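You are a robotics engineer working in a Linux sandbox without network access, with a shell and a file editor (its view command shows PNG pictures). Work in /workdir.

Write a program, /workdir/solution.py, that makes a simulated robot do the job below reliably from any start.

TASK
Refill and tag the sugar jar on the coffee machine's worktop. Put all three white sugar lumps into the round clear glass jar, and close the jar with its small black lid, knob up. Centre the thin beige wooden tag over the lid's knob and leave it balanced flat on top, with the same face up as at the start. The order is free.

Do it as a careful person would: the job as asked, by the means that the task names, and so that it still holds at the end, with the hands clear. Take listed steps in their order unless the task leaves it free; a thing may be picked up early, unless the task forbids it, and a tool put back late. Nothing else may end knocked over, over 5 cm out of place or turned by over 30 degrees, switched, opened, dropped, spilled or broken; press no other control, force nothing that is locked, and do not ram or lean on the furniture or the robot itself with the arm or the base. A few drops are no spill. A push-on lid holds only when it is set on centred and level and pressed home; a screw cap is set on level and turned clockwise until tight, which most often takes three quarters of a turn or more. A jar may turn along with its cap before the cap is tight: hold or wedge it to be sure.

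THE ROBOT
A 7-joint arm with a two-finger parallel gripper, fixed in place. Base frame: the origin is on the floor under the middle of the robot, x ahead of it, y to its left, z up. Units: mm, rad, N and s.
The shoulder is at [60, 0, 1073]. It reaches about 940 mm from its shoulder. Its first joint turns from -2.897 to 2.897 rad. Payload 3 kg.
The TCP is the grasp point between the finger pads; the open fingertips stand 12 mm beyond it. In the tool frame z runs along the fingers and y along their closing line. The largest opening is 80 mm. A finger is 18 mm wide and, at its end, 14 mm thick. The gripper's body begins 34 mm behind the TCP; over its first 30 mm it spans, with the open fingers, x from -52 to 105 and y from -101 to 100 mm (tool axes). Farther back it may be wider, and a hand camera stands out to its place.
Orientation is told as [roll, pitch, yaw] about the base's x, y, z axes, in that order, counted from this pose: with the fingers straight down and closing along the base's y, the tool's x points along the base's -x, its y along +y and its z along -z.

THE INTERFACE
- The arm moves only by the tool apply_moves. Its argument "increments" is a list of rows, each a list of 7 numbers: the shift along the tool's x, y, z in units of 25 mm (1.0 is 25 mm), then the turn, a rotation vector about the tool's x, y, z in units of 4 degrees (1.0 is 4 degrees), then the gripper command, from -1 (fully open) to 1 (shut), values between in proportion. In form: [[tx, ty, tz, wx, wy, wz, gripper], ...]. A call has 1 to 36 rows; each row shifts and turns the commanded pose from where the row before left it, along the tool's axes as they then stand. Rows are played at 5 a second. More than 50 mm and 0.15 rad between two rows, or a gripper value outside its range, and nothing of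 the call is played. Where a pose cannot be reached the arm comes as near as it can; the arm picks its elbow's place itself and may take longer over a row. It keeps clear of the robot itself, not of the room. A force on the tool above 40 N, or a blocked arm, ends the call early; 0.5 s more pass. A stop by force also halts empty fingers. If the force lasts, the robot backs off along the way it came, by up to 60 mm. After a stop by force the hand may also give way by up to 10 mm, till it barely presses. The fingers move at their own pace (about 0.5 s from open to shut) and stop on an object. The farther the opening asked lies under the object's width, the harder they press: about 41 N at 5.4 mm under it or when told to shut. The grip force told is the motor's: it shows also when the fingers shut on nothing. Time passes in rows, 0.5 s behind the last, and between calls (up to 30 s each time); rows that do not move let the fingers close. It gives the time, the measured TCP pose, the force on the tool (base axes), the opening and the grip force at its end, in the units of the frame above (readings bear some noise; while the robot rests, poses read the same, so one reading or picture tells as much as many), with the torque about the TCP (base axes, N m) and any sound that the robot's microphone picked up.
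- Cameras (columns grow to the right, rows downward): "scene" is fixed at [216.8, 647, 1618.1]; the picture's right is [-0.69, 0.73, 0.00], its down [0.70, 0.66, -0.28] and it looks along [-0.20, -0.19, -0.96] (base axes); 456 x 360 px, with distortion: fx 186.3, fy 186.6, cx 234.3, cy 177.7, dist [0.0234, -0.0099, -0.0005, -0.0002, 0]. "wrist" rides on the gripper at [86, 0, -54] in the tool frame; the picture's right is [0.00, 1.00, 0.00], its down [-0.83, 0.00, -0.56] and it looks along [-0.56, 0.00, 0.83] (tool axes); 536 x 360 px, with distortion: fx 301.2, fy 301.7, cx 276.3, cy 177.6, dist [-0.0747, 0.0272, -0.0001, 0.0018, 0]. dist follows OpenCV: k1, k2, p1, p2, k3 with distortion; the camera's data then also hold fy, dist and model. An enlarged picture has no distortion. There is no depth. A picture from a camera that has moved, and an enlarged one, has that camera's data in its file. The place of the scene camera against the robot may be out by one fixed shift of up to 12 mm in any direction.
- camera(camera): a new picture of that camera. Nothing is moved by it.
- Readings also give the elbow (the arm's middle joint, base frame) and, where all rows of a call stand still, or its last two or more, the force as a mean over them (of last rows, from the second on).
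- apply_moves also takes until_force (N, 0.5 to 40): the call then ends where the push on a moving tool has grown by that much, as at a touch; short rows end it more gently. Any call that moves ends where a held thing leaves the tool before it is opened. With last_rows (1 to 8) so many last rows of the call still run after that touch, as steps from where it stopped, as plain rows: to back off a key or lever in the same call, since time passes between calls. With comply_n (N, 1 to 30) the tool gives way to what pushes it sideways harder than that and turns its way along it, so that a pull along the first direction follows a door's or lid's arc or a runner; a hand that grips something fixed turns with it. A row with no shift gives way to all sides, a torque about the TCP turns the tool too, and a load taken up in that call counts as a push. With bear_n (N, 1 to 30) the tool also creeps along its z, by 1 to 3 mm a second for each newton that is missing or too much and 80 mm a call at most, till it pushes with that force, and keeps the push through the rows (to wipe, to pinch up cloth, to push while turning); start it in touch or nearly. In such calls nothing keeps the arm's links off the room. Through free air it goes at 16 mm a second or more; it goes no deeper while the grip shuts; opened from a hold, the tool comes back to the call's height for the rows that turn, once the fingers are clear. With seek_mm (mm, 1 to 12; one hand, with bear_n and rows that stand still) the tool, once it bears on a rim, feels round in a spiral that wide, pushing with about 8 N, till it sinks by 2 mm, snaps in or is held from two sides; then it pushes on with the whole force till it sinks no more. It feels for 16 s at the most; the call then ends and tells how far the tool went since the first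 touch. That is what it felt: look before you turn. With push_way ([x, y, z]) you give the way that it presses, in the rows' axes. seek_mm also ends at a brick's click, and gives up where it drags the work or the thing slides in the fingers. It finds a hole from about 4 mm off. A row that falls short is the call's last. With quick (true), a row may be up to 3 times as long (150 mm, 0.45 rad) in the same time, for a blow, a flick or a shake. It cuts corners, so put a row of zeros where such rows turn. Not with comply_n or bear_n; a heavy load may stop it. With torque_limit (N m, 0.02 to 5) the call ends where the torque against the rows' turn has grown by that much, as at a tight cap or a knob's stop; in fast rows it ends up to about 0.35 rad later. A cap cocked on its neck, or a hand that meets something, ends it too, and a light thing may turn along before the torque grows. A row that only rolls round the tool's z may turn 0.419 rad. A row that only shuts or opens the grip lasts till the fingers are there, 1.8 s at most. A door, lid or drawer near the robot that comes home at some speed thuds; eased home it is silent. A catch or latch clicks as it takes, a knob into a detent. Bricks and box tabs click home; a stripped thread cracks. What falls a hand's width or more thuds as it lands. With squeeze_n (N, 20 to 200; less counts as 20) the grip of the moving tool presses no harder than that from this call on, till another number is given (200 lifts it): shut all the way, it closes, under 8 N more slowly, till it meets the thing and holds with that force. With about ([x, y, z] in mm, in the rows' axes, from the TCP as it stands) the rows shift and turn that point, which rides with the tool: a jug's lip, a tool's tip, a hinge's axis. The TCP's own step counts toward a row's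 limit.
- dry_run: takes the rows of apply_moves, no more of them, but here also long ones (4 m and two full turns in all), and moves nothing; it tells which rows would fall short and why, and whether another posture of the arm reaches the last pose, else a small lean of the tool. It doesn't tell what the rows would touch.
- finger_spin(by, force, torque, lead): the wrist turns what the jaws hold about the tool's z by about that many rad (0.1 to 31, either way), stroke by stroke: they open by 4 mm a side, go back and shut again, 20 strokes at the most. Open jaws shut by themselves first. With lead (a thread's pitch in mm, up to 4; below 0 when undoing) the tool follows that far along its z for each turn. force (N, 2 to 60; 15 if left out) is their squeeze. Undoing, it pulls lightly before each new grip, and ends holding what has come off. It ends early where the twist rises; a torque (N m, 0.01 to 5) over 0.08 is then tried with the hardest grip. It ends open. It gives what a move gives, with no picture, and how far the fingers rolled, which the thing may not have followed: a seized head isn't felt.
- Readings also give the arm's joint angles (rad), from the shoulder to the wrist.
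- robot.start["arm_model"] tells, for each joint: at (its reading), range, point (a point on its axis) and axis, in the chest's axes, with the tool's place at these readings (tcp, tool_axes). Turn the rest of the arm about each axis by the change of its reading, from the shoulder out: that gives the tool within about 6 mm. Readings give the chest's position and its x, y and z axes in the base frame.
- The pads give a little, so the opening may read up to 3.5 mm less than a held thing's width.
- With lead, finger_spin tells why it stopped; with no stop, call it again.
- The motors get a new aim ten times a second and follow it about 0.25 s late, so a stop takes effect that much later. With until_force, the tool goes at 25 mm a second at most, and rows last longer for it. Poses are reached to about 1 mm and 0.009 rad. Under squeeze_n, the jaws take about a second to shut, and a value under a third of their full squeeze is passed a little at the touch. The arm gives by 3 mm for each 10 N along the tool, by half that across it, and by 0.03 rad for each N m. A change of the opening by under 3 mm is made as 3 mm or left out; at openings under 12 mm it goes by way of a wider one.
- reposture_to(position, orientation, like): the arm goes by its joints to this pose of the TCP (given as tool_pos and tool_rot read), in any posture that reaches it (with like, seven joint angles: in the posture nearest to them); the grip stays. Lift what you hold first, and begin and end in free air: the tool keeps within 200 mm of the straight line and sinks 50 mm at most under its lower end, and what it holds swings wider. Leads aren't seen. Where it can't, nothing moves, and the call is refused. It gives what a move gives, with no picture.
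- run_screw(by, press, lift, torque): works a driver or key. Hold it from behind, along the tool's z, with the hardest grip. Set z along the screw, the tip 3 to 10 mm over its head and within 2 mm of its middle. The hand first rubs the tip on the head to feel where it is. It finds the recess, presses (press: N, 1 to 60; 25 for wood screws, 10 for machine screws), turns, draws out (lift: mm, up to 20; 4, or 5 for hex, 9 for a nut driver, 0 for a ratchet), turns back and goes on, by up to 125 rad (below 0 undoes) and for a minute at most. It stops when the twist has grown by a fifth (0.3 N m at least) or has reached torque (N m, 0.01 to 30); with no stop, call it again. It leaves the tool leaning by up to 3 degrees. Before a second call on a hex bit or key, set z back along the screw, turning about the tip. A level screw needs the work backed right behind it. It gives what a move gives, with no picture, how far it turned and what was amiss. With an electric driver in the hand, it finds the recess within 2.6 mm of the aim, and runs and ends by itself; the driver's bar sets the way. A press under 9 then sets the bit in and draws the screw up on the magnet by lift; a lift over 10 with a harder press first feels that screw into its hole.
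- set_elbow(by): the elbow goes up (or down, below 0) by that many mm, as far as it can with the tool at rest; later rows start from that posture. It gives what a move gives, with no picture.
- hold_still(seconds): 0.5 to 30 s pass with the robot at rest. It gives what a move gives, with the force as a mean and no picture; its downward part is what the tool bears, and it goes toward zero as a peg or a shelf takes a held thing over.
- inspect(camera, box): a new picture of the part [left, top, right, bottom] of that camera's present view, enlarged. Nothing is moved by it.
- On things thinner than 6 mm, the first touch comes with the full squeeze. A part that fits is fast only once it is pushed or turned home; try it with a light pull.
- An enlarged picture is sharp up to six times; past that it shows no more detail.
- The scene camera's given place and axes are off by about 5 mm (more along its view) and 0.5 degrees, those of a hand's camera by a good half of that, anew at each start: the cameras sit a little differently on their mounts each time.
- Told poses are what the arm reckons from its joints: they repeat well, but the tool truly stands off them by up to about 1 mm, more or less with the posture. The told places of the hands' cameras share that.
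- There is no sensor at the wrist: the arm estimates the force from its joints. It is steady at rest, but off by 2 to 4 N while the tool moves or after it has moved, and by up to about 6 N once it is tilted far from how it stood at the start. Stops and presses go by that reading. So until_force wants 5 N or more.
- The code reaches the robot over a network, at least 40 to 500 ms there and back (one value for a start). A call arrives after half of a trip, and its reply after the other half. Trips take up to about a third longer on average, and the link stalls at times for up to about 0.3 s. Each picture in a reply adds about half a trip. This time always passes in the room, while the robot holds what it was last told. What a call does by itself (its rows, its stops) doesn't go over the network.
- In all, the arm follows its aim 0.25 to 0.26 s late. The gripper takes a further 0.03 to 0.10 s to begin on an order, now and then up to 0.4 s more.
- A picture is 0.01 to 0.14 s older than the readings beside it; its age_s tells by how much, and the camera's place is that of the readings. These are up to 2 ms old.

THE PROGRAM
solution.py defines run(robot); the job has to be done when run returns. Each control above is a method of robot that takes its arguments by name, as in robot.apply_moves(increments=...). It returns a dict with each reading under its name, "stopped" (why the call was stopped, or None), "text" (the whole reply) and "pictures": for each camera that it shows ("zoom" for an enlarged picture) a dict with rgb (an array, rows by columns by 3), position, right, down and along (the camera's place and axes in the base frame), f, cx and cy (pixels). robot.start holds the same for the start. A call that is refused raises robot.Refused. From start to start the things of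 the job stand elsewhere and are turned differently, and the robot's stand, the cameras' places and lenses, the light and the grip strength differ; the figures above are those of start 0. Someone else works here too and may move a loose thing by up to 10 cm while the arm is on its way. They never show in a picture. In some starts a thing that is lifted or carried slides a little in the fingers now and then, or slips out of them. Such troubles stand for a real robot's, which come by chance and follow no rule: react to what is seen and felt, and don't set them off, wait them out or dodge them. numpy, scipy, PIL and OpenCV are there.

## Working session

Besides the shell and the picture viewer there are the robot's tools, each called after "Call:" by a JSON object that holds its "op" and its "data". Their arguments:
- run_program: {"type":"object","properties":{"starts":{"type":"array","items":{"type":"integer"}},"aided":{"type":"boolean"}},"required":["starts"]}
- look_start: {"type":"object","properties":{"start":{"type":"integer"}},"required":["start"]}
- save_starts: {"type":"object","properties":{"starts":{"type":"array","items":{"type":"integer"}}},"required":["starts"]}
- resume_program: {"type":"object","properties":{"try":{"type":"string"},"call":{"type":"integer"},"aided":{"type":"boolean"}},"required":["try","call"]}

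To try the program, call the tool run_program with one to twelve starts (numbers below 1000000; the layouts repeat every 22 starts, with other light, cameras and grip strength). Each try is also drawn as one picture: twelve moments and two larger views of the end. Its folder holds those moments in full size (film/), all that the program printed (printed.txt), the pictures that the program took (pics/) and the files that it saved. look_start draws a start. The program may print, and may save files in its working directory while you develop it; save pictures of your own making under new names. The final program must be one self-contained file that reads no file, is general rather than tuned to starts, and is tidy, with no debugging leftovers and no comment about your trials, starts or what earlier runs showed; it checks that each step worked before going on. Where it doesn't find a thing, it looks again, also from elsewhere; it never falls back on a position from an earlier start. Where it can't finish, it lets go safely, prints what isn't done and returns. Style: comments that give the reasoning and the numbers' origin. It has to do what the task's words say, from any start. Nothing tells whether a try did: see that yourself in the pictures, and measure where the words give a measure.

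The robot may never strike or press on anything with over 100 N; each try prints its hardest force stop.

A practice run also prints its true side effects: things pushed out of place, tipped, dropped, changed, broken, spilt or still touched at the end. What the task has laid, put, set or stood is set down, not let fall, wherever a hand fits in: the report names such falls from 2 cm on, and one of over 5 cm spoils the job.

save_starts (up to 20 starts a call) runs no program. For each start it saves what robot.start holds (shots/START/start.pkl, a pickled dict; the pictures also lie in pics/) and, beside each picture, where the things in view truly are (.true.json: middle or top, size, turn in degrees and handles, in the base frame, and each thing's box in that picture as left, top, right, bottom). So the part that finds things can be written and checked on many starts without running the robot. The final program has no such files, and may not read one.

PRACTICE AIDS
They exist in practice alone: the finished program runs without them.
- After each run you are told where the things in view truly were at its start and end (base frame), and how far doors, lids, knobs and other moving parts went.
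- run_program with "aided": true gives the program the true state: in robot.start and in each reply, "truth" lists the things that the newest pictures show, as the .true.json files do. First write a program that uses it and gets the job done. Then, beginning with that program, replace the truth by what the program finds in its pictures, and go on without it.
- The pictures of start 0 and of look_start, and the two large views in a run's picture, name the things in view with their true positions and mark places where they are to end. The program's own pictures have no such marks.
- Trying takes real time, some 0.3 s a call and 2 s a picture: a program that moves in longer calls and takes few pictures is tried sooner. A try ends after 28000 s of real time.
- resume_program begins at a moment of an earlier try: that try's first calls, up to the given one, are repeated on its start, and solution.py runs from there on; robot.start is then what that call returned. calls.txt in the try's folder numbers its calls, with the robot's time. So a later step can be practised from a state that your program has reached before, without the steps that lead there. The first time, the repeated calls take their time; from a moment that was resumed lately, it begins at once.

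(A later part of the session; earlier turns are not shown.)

```bash
cd /workdir && ls && wc -l src/*.py && cat mk.sh && diff -r src_v14 src | head -400
```

```text
__pycache__
dev
mk.sh
pics
runs
shots
solution.py
src
src_v1
src_v10
src_v11
src_v12
src_v13
src_v14
src_v2
src_v3
src_v4
src_v5_before_perch
src_v6
src_v7
src_v8
src_v9
start0
tab.py
truth.py
   51 src/a_head.py
  196 src/b_geom.py
  201 src/c_plan.py
   97 src/d_arm.py
  555 src/e_see.py
  918 src/f_job.py
 2018 total
#!/bin/bash
cd /workdir; if [ "$1" = final ]; then cat src/*.py > solution.py; else cat src/*.py dev/aid.py > solution.py; fi; python3 -m py_compile solution.py
diff -r src_v14/a_head.py src/a_head.py
20a21
> from scipy.optimize import linprog
30a32
> PLUG_R = 28.0
diff -r src_v14/e_see.py src/e_see.py
369,381c369,373
< def find_lid(views, room, level, near=None):
<     """The lid, standing at this height anywhere or else within 10 mm of a thing, as a list."""
<     ranges, mm = [(-330, 385), (-230, 300)], 1.5
<     if near is not None:
<         ranges, mm = [(middle - 52, middle + 52) for middle in room.local(near.foot)[:2]], 0.75
<     grid = level_grid(room, *ranges, level + DISC_H[1], mm)
<     scores = np.max([lid_scores(view, grid, mm) for view in views], axis=0)
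<     feet = grid - UP * (level + DISC_H[1])
<     scores *= (room.inset(feet) > 0) & (room.distance(feet) > 15)
<     if near is not None:
<         scores *= np.linalg.norm((feet - near.foot)[..., :2], axis=2) < 10
<     score, (row, column) = peak(scores)
<     lid = Thing("lid", room.at(ranges[0][0] + column * mm, ranges[1][0] + row * mm, level))
---
> def best_lid(views, feet, mm, axes, allowed):
>     """The lid with these axes at the best of the allowed places on a grid, as a list."""
>     scores = np.max([lid_scores(view, feet + axes[:, 2] * DISC_H[1], mm) for view in views], axis=0)
>     score, place = peak(scores * allowed)
>     lid = Thing("lid", feet[0, 0] + place @ ([feet[1, 0], feet[0, 1]] - feet[0, 0]), axes)
384a377,409
> 
> 
> def find_lid(views, room, level):
>     """The lid, standing anywhere at about this height, as a list."""
>     feet = level_grid(room, (-330, 385), (-230, 300), level, 1.5)
>     return best_lid(views, feet, 1.5, np.eye(3),
>                     (room.inset(feet) > 0) & (room.distance(feet) > 15))
> 
> 
> def resting_lid(place, room, flats):
>     """How the lid rests at this place, on the worktop and on any of the flat things there:
>     its plug lies on the plane that clears them all and is the lowest at its middle."""
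>     middle = np.r_[place[:2], room.top]
>     under = np.vstack([circle(radius, 1) for radius in np.linspace(1, PLUG_R, 20)])
>     heights = np.zeros(len(under))
>     for flat in flats:
>         heights = np.maximum(heights, flat.corners()[:, 2].max()
>                              * (flat.distance(middle + under) < 0))
>     x, y, height = linprog(UP, -under, -heights, bounds=(None, None)).x
>     return Thing("lid", middle + UP * height, turn([y, -x, 0]))
> 
> 
> def measure_lid(lid, views, room, flats):
>     """The lid within 10 mm of its place, as a list. Having slipped, it may lean on a flat thing;
>     since at its edge a few mm decide how, the planes of the places round it are tried too."""
>     square = level_grid(Room(np.zeros(3), room.yaw), (-52, 52), (-52, 52), 0, 0.75)
>     found = []
>     for shift in np.vstack([np.zeros(3), circle(3, 0, 4)]):
>         guess = resting_lid(lid.foot + shift, room, flats)
>         feet = guess.placed(square)
>         found += best_lid(views, feet, 0.75, guess.axes,
>                           np.linalg.norm((feet - lid.foot)[..., :2], axis=2) < 10)
>     return sorted(found, key=lambda lid: -lid.score)[:1]
diff -r src_v14/f_job.py src/f_job.py
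79c79
<         pose = shifted(pose, UP * aim - axes[:, 2] * (TIP - 4) + axes[:, 1] * aside)
---
>         pose = shifted(pose, thing.axes[:, 2] * aim - axes[:, 2] * (TIP - 4) + axes[:, 1] * aside)
189a190,194
>         if not any(self.measure_room() for _ in range(3)):
>             raise Trouble("the views don't agree on the coffee machine's place")
> 
>     def measure_room(self):
>         """Calibrates the camera and measures the room closely. Returns whether that is sure."""
191c196,199
<         self.room, _ = find_grille(views, self.room, 110, np.arange(-0.07, 0.07, 0.01), 1)
---
>         # Till the camera is calibrated, its views may lie half a bar apart: the clearest counts.
>         matches = [find_grille([view], self.room, 110, np.arange(-0.07, 0.07, 0.01), 1)
>                    for view in views]
>         self.room, _ = max(matches, key=lambda match: match[1])
195c203
<         self.room, _ = find_grille(views, self.room, 90, np.arange(-0.03, 0.03, 0.003), 0.5)
---
>         self.room, score = find_grille(views, self.room, 100, np.arange(-0.03, 0.03, 0.003), 0.5)
196a205
>         return score > 0.62     # the right place matches by 0.7 or more, one two bars off by 0.56
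232,233c241,242
<         coasters = find("coaster", views, room, jars)[:1]
<         lids, beside_jar = [], [view.past(*jars) for view in views]
---
>         coasters = find("coaster", views, room, jars)[:1] or self.all("coaster")
>         lids, covered, beside_jar = [], [], [view.past(*jars) for view in views]
235,236c244,247
<             bare = any(lid.apart(coaster) > COASTER_R for coaster in coasters)
<             lids = find_lid(beside_jar, room, 0 if bare else COASTER_H, lid)
---
>             # A coaster that doesn't show, or a tag that no longer does, is under the lid.
>             coasters = coasters or [Thing("coaster", np.r_[lid.foot[:2], room.top])]
>             lids = measure_lid(lid, beside_jar, room, coasters + self.all("tag"))
>             covered = [tag for tag in self.all("tag") if tag.distance(lid.foot) < LID_R]
238c249
<         tags = find_tag(views, room, things, coasters)
---
>         tags = find_tag(views, room, things, coasters) or covered
266,267c277,278
<             level = thing.foot[2] - self.room.top
<             found, = find_lid([view.past(self.the("jar"))], self.room, level, thing) or [None]
---
>             flats = self.all("coaster") + self.all("tag")
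>             found, = measure_lid(thing, [view.past(self.the("jar"))], self.room, flats) or [None]
592c603,605
<         held.foot[1] = 0        # the fingers centre it as they shut
---
>         held.foot[1] = 0        # the fingers centre it as they shut ...
>         if thing.kind == "lid":     # ... and set its knob upright between them
>             held = held.changed(0, (held.axes[1, 2], 0, 0))
```

```bash
cd /workdir && cat src/a_head.py src/b_geom.py src/c_plan.py src/d_arm.py
```

```text
"""Put three sugar lumps into the glass jar, close it, and balance the wooden tag on the knob.

Everything is found with the hand camera. The brewer's drip grille tells where the brewer and the
furniture round it stand; the worktop's speckle calibrates the camera's mount and gives the
worktop's height. Every move is played through on a model of the whole arm before it is made, and
every thing is measured again just before it is taken or put down, since it may have been moved or
may have slid in the fingers. The thin tag is first laid across the coaster's edge, to be taken
there with a deep grip. Where the jar leaves the hand no room at a thing, it is slid aside, and
ends within 5 cm of its place.

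Units are mm, rad and N. A pose is [x, y, z, yaw, pitch, roll] in the base frame: yaw turns the
downward tool about the vertical, then pitch and roll lean it about its own y and x.
"""
import collections
import copy
import heapq
import itertools

import cv2
import numpy as np
from scipy.optimize import linprog

# The things' measured sizes.
LUMP = np.array([16.0, 16.0, 12.0])
TAG = np.array([85.0, 48.0, 4.0])
JAR_H = 95.0
JAR_R = 50.0
RIM_R = 33.5            # middle of the bright rim bead ...
RIM_H = 93.2            # ... and its height
LID_R = 36.4
LID_H = 36.0            # from the plug's underside to the knob's top
PLUG_R = 28.0
PLUG_H = 6.0            # the plug sinks into the jar's mouth by its whole height
DISC_H = (5.8, 9.6)     # the lower and upper edge of the lid's disc
KNOB_R = 9.0
COASTER_R = 55.0
COASTER_H = 8.0

SEAT_H = JAR_H - PLUG_H     # where the lid stands on the jar ...
KNOB_H = SEAT_H + LID_H     # ... and the tag on the lid

TIP = 12.0              # the fingertips stand this far beyond the TCP
HOVER = 148.0           # with the TCP this high, the fingertips are above even the closed jar
USUAL_TOP = 915.0       # standard kitchen height: only the first guess for the measurement
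UP = np.array([0.0, 0.0, 1.0])


class Trouble(Exception):
    """A step can't be done."""


# ---------------------------------------------------------------------------------- geometry

def turn(vector):
    return cv2.Rodrigues(np.asarray(vector, float))[0]


def turn_vector(matrix):
    skew = np.array([matrix[2, 1] - matrix[1, 2], matrix[0, 2] - matrix[2, 0],
                     matrix[1, 0] - matrix[0, 1]]) / 2
    sine = np.linalg.norm(skew)
    return skew if sine < 1e-9 else skew / sine * np.arctan2(sine, (np.trace(matrix) - 1) / 2)


FINGERS_DOWN = np.diag([-1.0, 1.0, -1.0])


def axes_of(pose):
    """The tool's axes, as columns."""
    return turn(UP * pose[3]) @ FINGERS_DOWN @ turn([0, pose[4], 0]) @ turn([pose[5], 0, 0])


def pose_of(reading):
    roll, pitch, yaw = reading["tool_rot"]
    # FINGERS_DOWN flips x, so the roll changes its sign on the way into the tool's axes.
    return np.array([*reading["tool_pos"], yaw, pitch, -roll])


def wrap(angle, period=2 * np.pi):
    return (angle + period / 2) % period - period / 2


def shifted(pose, shift):
    return pose + np.r_[shift, 0, 0, 0]


def backed(pose, mm):
    """The pose drawn back along the fingers."""
    return shifted(pose, -axes_of(pose)[:, 2] * mm)


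def steps(start, end, mm, rad):
    """Poses from start (left out) to end, at most mm and rad apart."""
    change = end - start
    count = max(np.linalg.norm(change[:3]) / mm, np.abs(change[3:]).sum() / rad, 1)
    return np.linspace(start, end, int(np.ceil(count)) + 1)[1:]


def path(corners, mm, rad):
    return np.vstack([steps(a, b, mm, rad) for a, b in zip(corners, corners[1:])])


def circle(radius, height, count=48):
    angle = np.arange(count) * 2 * np.pi / count
    return np.column_stack([radius * np.cos(angle), radius * np.sin(angle), np.full(count, height)])


def box_distance(points, box):
    """Signed distance to the box with these ranges along the axes."""
    x, y, z = (np.abs(points[..., i] - (low + high) / 2) - (high - low) / 2
               for i, (low, high) in enumerate(box))
    return (np.sqrt(np.maximum(x, 0) ** 2 + np.maximum(y, 0) ** 2 + np.maximum(z, 0) ** 2)
            + np.minimum(np.maximum(np.maximum(x, y), z), 0))


def box_skin(x, y, z, spacing):
    """Points on the surface of the box with these ranges."""
    lines = [np.linspace(a, b, int(np.ceil(abs(b - a) / spacing)) + 1) for a, b in (x, y, z)]
    grid = np.stack(np.meshgrid(*lines, indexing="ij"), -1)
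    skin = np.ones(grid.shape[:3], bool)
    skin[1:-1, 1:-1, 1:-1] = False
    return grid[skin]


class Thing:
    """A loose thing: the middle of its underside, and its axes."""

    def __init__(self, kind, foot, axes=np.eye(3), size=None):
        self.kind = kind
        self.foot = np.array(foot, float)
        self.axes = axes
        self.size = {"lump": LUMP, "tag": TAG}.get(kind) if size is None else size
        self.score = 0.0    # the share of its outline that the pictures confirm
        self.close = False  # whether it was measured from close by

    @property
    def yaw(self):
        return np.arctan2(self.axes[1, 0], self.axes[0, 0])

    @property
    def tilt(self):
        return np.arccos(min(self.axes[2, 2], 1))

    def placed(self, points):
        return points @ self.axes.T + self.foot

    def changed(self, shift, rotation=(0, 0, 0)):
        return Thing(self.kind, self.foot + shift, turn(rotation) @ self.axes, self.size)

    def carried(self, old, new):
        """The thing after the hand that holds it has gone from one pose to another."""
        rotation = axes_of(new) @ axes_of(old).T
        return Thing(self.kind, new[:3] + rotation @ (self.foot - old[:3]), rotation @ self.axes,
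                     self.size)

    def apart(self, other):
        return np.linalg.norm((self.foot - other.foot)[:2])

    def corners(self):
        """The corners of its convex outline in its own axes; of the lid, those of the disc."""
        if self.kind == "lid":
            return np.vstack([circle(LID_R, h, 36) for h in DISC_H])
        if self.kind == "coaster":
            return np.vstack([circle(COASTER_R, h, 36) for h in (0, COASTER_H)])
        if self.kind == "jar":
            return np.vstack([circle(JAR_R - 8, 0), circle(JAR_R, 25), circle(JAR_R, 70),
                              circle(LID_R, JAR_H)])
        return np.array(list(itertools.product((-0.5, 0.5), (-0.5, 0.5), (0, 1)))) * self.size

    def distance(self, points):
        """Signed distance of the points from the thing."""
        local = (points - self.foot) @ self.axes
        if self.size is not None:
            return box_distance(local, self.size[:, None] * [(-0.5, 0.5), (-0.5, 0.5), (0, 1)])
        radius, height = np.hypot(local[..., 0], local[..., 1]), local[..., 2]

        def drum(r, top):
            side, end = radius - r, np.abs(height - top / 2) - top / 2
            return (np.hypot(np.maximum(side, 0), np.maximum(end, 0))
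                    + np.minimum(np.maximum(side, end), 0))

        if self.kind == "coaster":
            return drum(COASTER_R, COASTER_H)
        if self.kind == "lid":
            return np.minimum(drum(LID_R, 15), drum(KNOB_R, LID_H))
        # The jar's shoulder slopes in by 30 degrees from 70 mm up.
        return np.maximum(drum(JAR_R, JAR_H), 0.866 * (radius - JAR_R) + 0.5 * (height - 72))


class Room:
    """The fixed furniture, as measured from the middle of the drip tray's front edge:
    u runs to the right, v toward the wall and h up from the worktop."""

    WORKTOP = ((-290, 345), (-190, 430))
    TRAY = ((-68, 68), (-2, 320), (0, 23))
    BREWER = [((-62, 62), (138, 320), (0, 257)),        # column and tank
              ((-67, 67), (6, 250), (175, 257)),        # head, with the brew button
              ((-14, 14), (38, 78), (150, 175)),        # spout
              ((66, 88), (84, 116), (188, 220)),        # cup size dial
              ((-50, 50), (-10, 150), (257, 292))]      # pod lid and its handle
    AROUND = [((-290, 360), (100, 430), (468, 1400)),   # wall cupboard
              ((-180, 240), (74, 100), (468, 1400)),    # its doors, which stand ajar
              ((-80, 140), (48, 74), (468, 1400)),
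              ((-28, 102), (4, 48), (498, 542)),        # their knobs
              ((195, 325), (235, 365), (0, 372)),       # water pitcher
              ((275, 320), (180, 240), (55, 245)),      # its handle
              ((345, 1100), (-270, 430), (-915, 14)),   # range
              ((345, 1100), (-80, 430), (640, 1400)),   # its hood
              ((-420, 1100), (400, 600), (-915, 1400))]  # wall and door frame
    ALL = [TRAY] + BREWER + AROUND

    def __init__(self, origin, yaw):
        self.origin = np.array(origin, float)
        self.yaw = yaw
        self.axes = turn(UP * yaw)

    @property
    def top(self):
        return self.origin[2]

    @property
    def facing(self):
        """The tool's yaw at which the hand camera looks toward the wall."""
        return self.yaw + np.pi / 2

    def at(self, u, v, h):
        return self.origin + self.axes @ [u, v, h]

    def local(self, points):
        return (points - self.origin) @ self.axes

    def inset(self, points):
        """How far inside the worktop's edges the points lie."""
        local = self.local(points)
        (left, right), (front, back) = self.WORKTOP
        u, v = local[..., 0], local[..., 1]
        return np.minimum(np.minimum(u - left, right - u), np.minimum(v - front, back - v))

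    def distance(self, points, boxes=ALL, within=np.inf):
        """How far the points are from the nearest of the boxes, up to the given distance."""
        local = self.local(points)
        flat, boxes = local.reshape(-1, 3), np.array(boxes, float)
        near = ((boxes[..., 0] < flat.max(0) + within) & (boxes[..., 1] > flat.min(0) - within))
        gaps = [box_distance(local, box) for box in boxes[near.all(1)]]
        return np.min(gaps + [np.full(local.shape[:-1], within)], axis=0)


# ---------------------------------------------------------------------------- the arm's model

# The hand's outline in the tool frame, measured in pictures of it.
HAND = np.vstack([
    box_skin((-21, 21), (-101, 100), (-34, -56), 14),       # body, thinner toward the fingers
    box_skin((-28, 28), (-101, 100), (-70, -112), 22),
    box_skin((-52, -30), (-16, 16), (-43, -82), 14),        # block on the side
    box_skin((72, 106), (-15, 15), (-46, -84), 19),         # camera ...
    np.linspace([35, 0, -96], [70, 0, -78], 3),             # ... and its stalk
    box_skin((-37, 37), (-91, -45), (-116, -156), 25),      # guiding grip on the wrist
    box_skin((-6, 6), (50, 106), (-90, -131), 28)])         # cable
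# One finger, with y counted from its pad: 15 mm thick at the pad, 26 mm from 23 mm farther back.
FINGER = np.vstack([box_skin((-9, 9), (0, 15), (TIP, -6), 6),
                    box_skin((-10, 10), (14, 21), (-14, -15), 7),
                    box_skin((-10, 10), (14, 26), (-23, -34), 12)])


def fingers(opening):
    one = FINGER + [0, opening / 2, 0]
    return np.vstack([one, one * [1, -1, 1]])


class Chain:
    """The arm's joints. The arm follows a line with the least joint motion, and so does this."""

    def __init__(self, start):
        model, chest = start["arm_model"], np.array(start["chest position"])
        self.home = np.array(model["at"])
        self.limits = np.array(model["range"])
        self.points = np.array(model["point"]) + chest
        self.lines = np.array(model["axis"])
        self.tcp = np.array(model["tcp"]) + chest
        self.tool_axes = np.array(model["tool_axes"]).T

    def frames(self, joints):
        """The TCP, the tool's axes, and each joint's place and axis."""
        rotation, shift, points, lines = np.eye(3), np.zeros(3), [], []
        for point, line, angle in zip(self.points, self.lines, joints - self.home):
            points.append(rotation @ point + shift)
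            lines.append(rotation @ line)
            step = turn(lines[-1] * angle)
            rotation, shift = step @ rotation, step @ (shift - points[-1]) + points[-1]
        return (rotation @ self.tcp + shift, rotation @ self.tool_axes,
                np.array(points), np.array(lines))

    def spare(self, joints):
        """The least angle left to a limit. Under 0.5 rad the elbow is all but stretched."""
        return min(*(joints - self.limits[:, 0]), *(self.limits[:, 1] - joints), joints[3] - 0.5)

    def follow(self, joints, poses):
        """The joint angles at each pose in turn, or None if they come within 0.1 rad of a limit.
        To get away from where it is already that tight, the arm may use up the rest."""
        track, spare = [], self.spare(joints)
        least = min(np.clip(spare - 0.1, 0, 0.1), spare - 0.01)
        for pose in poses:
            axes = axes_of(pose)
            for _ in range(6):
                tcp, now, points, lines = self.frames(joints)
                miss = np.r_[(pose[:3] - tcp) / 1000, turn_vector(axes @ now.T)]
                if np.linalg.norm(miss) < 0.002:
                    break
                slope = np.vstack([np.cross(lines, tcp - points).T / 1000, lines.T])
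                damped = slope @ slope.T + 1e-4 * np.eye(6)
                joints = joints + slope.T @ np.linalg.solve(damped, miss)
            else:
                return None
            if self.spare(joints) < least:
                return None
            track.append(joints)
        return track

    def balls(self, joints, pose):
        """Spheres that cover wrist and forearm (fitted to pictures): middles and radii."""
        tcp, axes, points, lines = self.frames(joints)
        wrist, forearm, across, back = points[5], lines[4], lines[5], -axes[:, 2]
        balls = [(tcp + back * d, 47) for d in (150, 178, 207, 245)]
        balls += [((tcp + back * 207 + wrist) / 2, 52), (points[3], 80)]
        balls += [(wrist - forearm * d + across * s, r) for d, s, r in (
            (0, -12, 54), (0, 35, 54), (0, 80, 57), (60, 85, 48), (120, 75, 45), (170, 40, 56),
            (220, 0, 64), (280, 0, 64))]
        return (np.array([b for b, _ in balls]) + pose[:3] - tcp, np.array([r for _, r in balls]))


class Planner:
    """Plays moves through on the model and tells how near they come to anything."""

    TIGHT = 6.0     # the least gap at a grasp: the error of the room's place and of the model
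    ROOMY = 20.0    # kept free on the way, where start and goal allow it
    BRINK = 90.0    # what falls more than the tag's length from the worktop's edge stays on it

    def __init__(self, chain, room, things, opening, load=None):
        self.chain, self.room, self.things = chain, room, things
        self.laden = load is not None
        self.outline = np.vstack([HAND, fingers(opening)] + ([load] if self.laden else []))

    def hand_gap(self, pose):
        points = self.outline @ axes_of(pose).T + pose[:3]
        gaps = self.room.distance(points, within=30.0)
        # The camera measures close by where the fingers go and where loose things stand,
        # so 4 mm less will do for those.
        gaps[len(HAND):] += 4
        for thing in self.things:
            if thing.distance(points.mean(0)) < 200:
                gaps = np.minimum(gaps, thing.distance(points) + 4)
        return min(gaps.min(), points[:len(HAND), 2].min() - self.room.top)

    def arm_gap(self, joints, pose):
        middles, radii = self.chain.balls(joints, pose)
        gaps = [self.room.distance(middles, within=110.0), middles[:, 2] - self.room.top]
        gaps += [thing.distance(middles) for thing in self.things]
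        # The links' places are known less well than the hand's.
        return (np.min(gaps, axis=0) - radii).min() - 2

    def least_gap(self, joints, poses):
        track = self.chain.follow(joints, poses)
        if track is None:
            return -np.inf
        return min(min(self.hand_gap(p), self.arm_gap(q, p)) for q, p in zip(track, poses))

    def clear(self, joints, poses, wanted=TIGHT):
        """The last joint angles, if the arm follows the poses with the wanted gaps; else None."""
        wanted = np.broadcast_to(wanted, len(poses))
        if any(self.hand_gap(p) < w for p, w in zip(poses[::-1], wanted[::-1])):
            return None
        track = self.chain.follow(joints, poses)
        if track is None or any(self.arm_gap(q, p) < w for q, p, w in zip(track, poses, wanted)):
            return None
        return track[-1]

    def arrivals(self, joints, start, goal):
        """The goal, with its yaw counted on from the start's each way that the wrist can turn,
        and about the joint angles with which the arm would get there."""
        # The last joint takes up the change of yaw, less the arm's swing about the shoulder.
        x0, y0, _ = start[:3] - self.chain.points[0]
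        x1, y1, _ = goal[:3] - self.chain.points[0]
        swing = wrap(np.arctan2(y1, x1) - np.arctan2(y0, x0))
        low, high = self.chain.limits[6]
        short = wrap(goal[3] - start[3])
        for spin in (short, short - np.copysign(2 * np.pi, short)):
            if low - 0.5 < joints[6] + swing - spin < high + 0.5:
                end = np.r_[goal[:3], start[3] + spin, goal[4:]]
                via = np.r_[self.room.at(0, -180, 200), start[3] + spin / 2, 0, 0]
                track = (self.chain.follow(joints, steps(start, end, 60, 0.4))
                         or self.chain.follow(joints, path([start, via, end], 60, 0.4)))
                if track:
                    yield end, track[-1]

    def ways_out(self, pose):
        """Ways from the pose: back along the fingers, then upright to the air before the brewer."""
        ways = [[]]
        height = self.room.local(pose[:3])[2]
        for rise in {max(h - height, 0) for h in (HOVER, 200)}:
            lifted = [backed(pose, rise / -axes_of(pose)[2, 2])] if rise > 2 else []
            ways += [lifted] if lifted else []
            last = ([pose] + lifted)[-1]
            u, v, h = self.room.local(last[:3])
            ways += [lifted + [np.r_[self.room.at(u, front, h), pose[3], 0, 0]]
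                     for front in (-70, -100, -130, -180) if v > front + 10]
        return ways

    def routes(self, start, end):
        """The corners of the routes to try, the best first."""
        def cost(corners):
            # A corner takes as long as 40 mm do.
            length = sum(np.linalg.norm(np.diff(corners[:, :3], axis=0), axis=1) + 40)
            if not self.laden:
                return length
            # A load may slip out, so it is worth a detour to carry it well over the worktop.
            insets = self.room.inset(path(corners, 20, 0.15)[:, :3])
            return length + 2 * (self.BRINK - insets).clip(0).sum()

        outs = self.ways_out(start)
        if self.laden:      # having turned first, the hand may pass nearer to the brewer
            outs += [[*out, np.r_[[start, *out][-1][:3], end[3], 0, 0]] for out in outs]
        return sorted((np.array([start, *out, *back[::-1], end])
                       for out in outs for back in self.ways_out(end)), key=cost)

    def route(self, joints, start, goal, height=HOVER):
        """The best clear route, as (corners, joint angles at the goal), or None."""
        gap_start = min(self.hand_gap(start), self.arm_gap(joints, start))
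        for end, arrival in self.arrivals(joints, start, goal):
            gap_end = min(self.hand_gap(end), self.arm_gap(arrival, end))
            if gap_end < self.TIGHT - 2:
                continue
            for corners in self.routes(start, end):
                poses = path(corners, 20, 0.15)
                gone, left = poses[:, :3] - start[:3], poses[:, :3] - end[:3]
                # Away from either end the fingertips stay above the jar, wherever it may be now.
                lowest = np.minimum(start[2] + np.hypot(gone[:, 0], gone[:, 1]) * 0.9,
                                    end[2] + np.hypot(left[:, 0], left[:, 1]) * 0.9)
                if (poses[:, 2] + 3 < lowest.clip(max=self.room.top + height)).any():
                    continue
                # Near either end the gap need only grow from what it is there.
                wanted = np.minimum(gap_start - 2 + np.linalg.norm(gone, axis=1) / 25,
                                    gap_end - 2 + np.linalg.norm(left, axis=1) / 25)
                last = self.clear(joints, poses, wanted.clip(max=self.ROOMY))
                if last is not None:
                    return corners[1:], last
        return None


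# ------------------------------------------------------------------------------ moving the arm

class Arm:
    """The robot's controls, in terms of poses and openings."""

    def __init__(self, robot):
        self.robot = robot
        self.reading = robot.start
        self.asked = self.opening

    @property
    def pose(self):
        return pose_of(self.reading)

    @property
    def joints(self):
        return np.array(self.reading["joint angles"])

    @property
    def opening(self):
        return self.reading["gripper_width"]

    def rows(self, poses):
        rows = []
        for old, new in zip([self.pose, *poses], poses):
            axes = axes_of(old)
            rows.append(np.r_[(new - old)[:3] @ axes / 25,
                              np.degrees(turn_vector(axes.T @ axes_of(new))) / 4,
                              np.clip(1 - self.asked / 40, -1, 1)].tolist())
        return rows

    def can_sweep(self, corners):
        """The robot's own body, such as its post, isn't in the model: the controller knows it."""
        rows = self.rows(path([self.pose, *corners], 120, 0.5))[:36]
        return "would fall short" not in self.robot.dry_run(increments=rows)["text"]

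    def play(self, poses, **limits):
        """One row for each pose. Returns whether a force ended the move."""
        rows = self.rows(poses)
        for first in range(0, len(rows), 36):
            self.reading = self.robot.apply_moves(increments=rows[first:first + 36], **limits)
            stopped = self.reading["stopped"]
            if stopped and "as much as was asked" in stopped:
                return True
            if stopped:
                raise Trouble(f"the arm {stopped}")
        return False

    def near(self, pose):
        """The pose with its yaw counted the short way from the present one."""
        yaw = self.pose[3]
        return np.r_[pose[:3], yaw + wrap(pose[3] - yaw), pose[4:]]

    def sweep(self, corners, mm=30):
        """Through free air. The arm lags by over a row, so it waits two rows at each corner."""
        poses = []
        for old, new in zip([self.pose, *corners], corners):
            poses += [*steps(old, new, mm, 0.11), new, new]
        self.play(poses)
        if np.linalg.norm((self.pose - corners[-1])[:3]) > 12:
            raise Trouble("the arm fell short of its goal")

    def go(self, pose):
        """A careful straight move that ends at rest, within a fraction of a millimetre."""
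        for _ in range(2):
            if self.feel(pose, 12, 5):
                raise Trouble("the hand met something on its way")
            self.rest()
            miss = np.abs(self.near(pose) - self.pose)
            if miss[:3].max() < 0.4 and miss[3:].max() < 0.004:
                break

    def feel(self, pose, force=7, mm=2):
        """A slow straight move that ends at a touch. The force reading is up to 4 N off."""
        return self.play(list(steps(self.pose, self.near(pose), mm, 0.02)), until_force=force)

    def touch(self, pose, force=7):
        """The same for a touch that is meant: at 5 mm a second, since the contacts are stiff."""
        return self.feel(pose, force, 1)

    def grip(self, opening, **limits):
        self.asked = opening
        self.play([self.pose] * (7 if opening == 0 else 4), **limits)

    def reposture(self, like):
        """The same pose, with the joints as near as can be to these angles."""
        try:
            self.reading = self.robot.reposture_to(
                position=self.reading["tool_pos"], orientation=self.reading["tool_rot"],
                like=[float(angle) for angle in like])
        except self.robot.Refused:
            print("The arm keeps its posture.")

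    def rest(self):
        self.reading = self.robot.hold_still(seconds=0.5)
```

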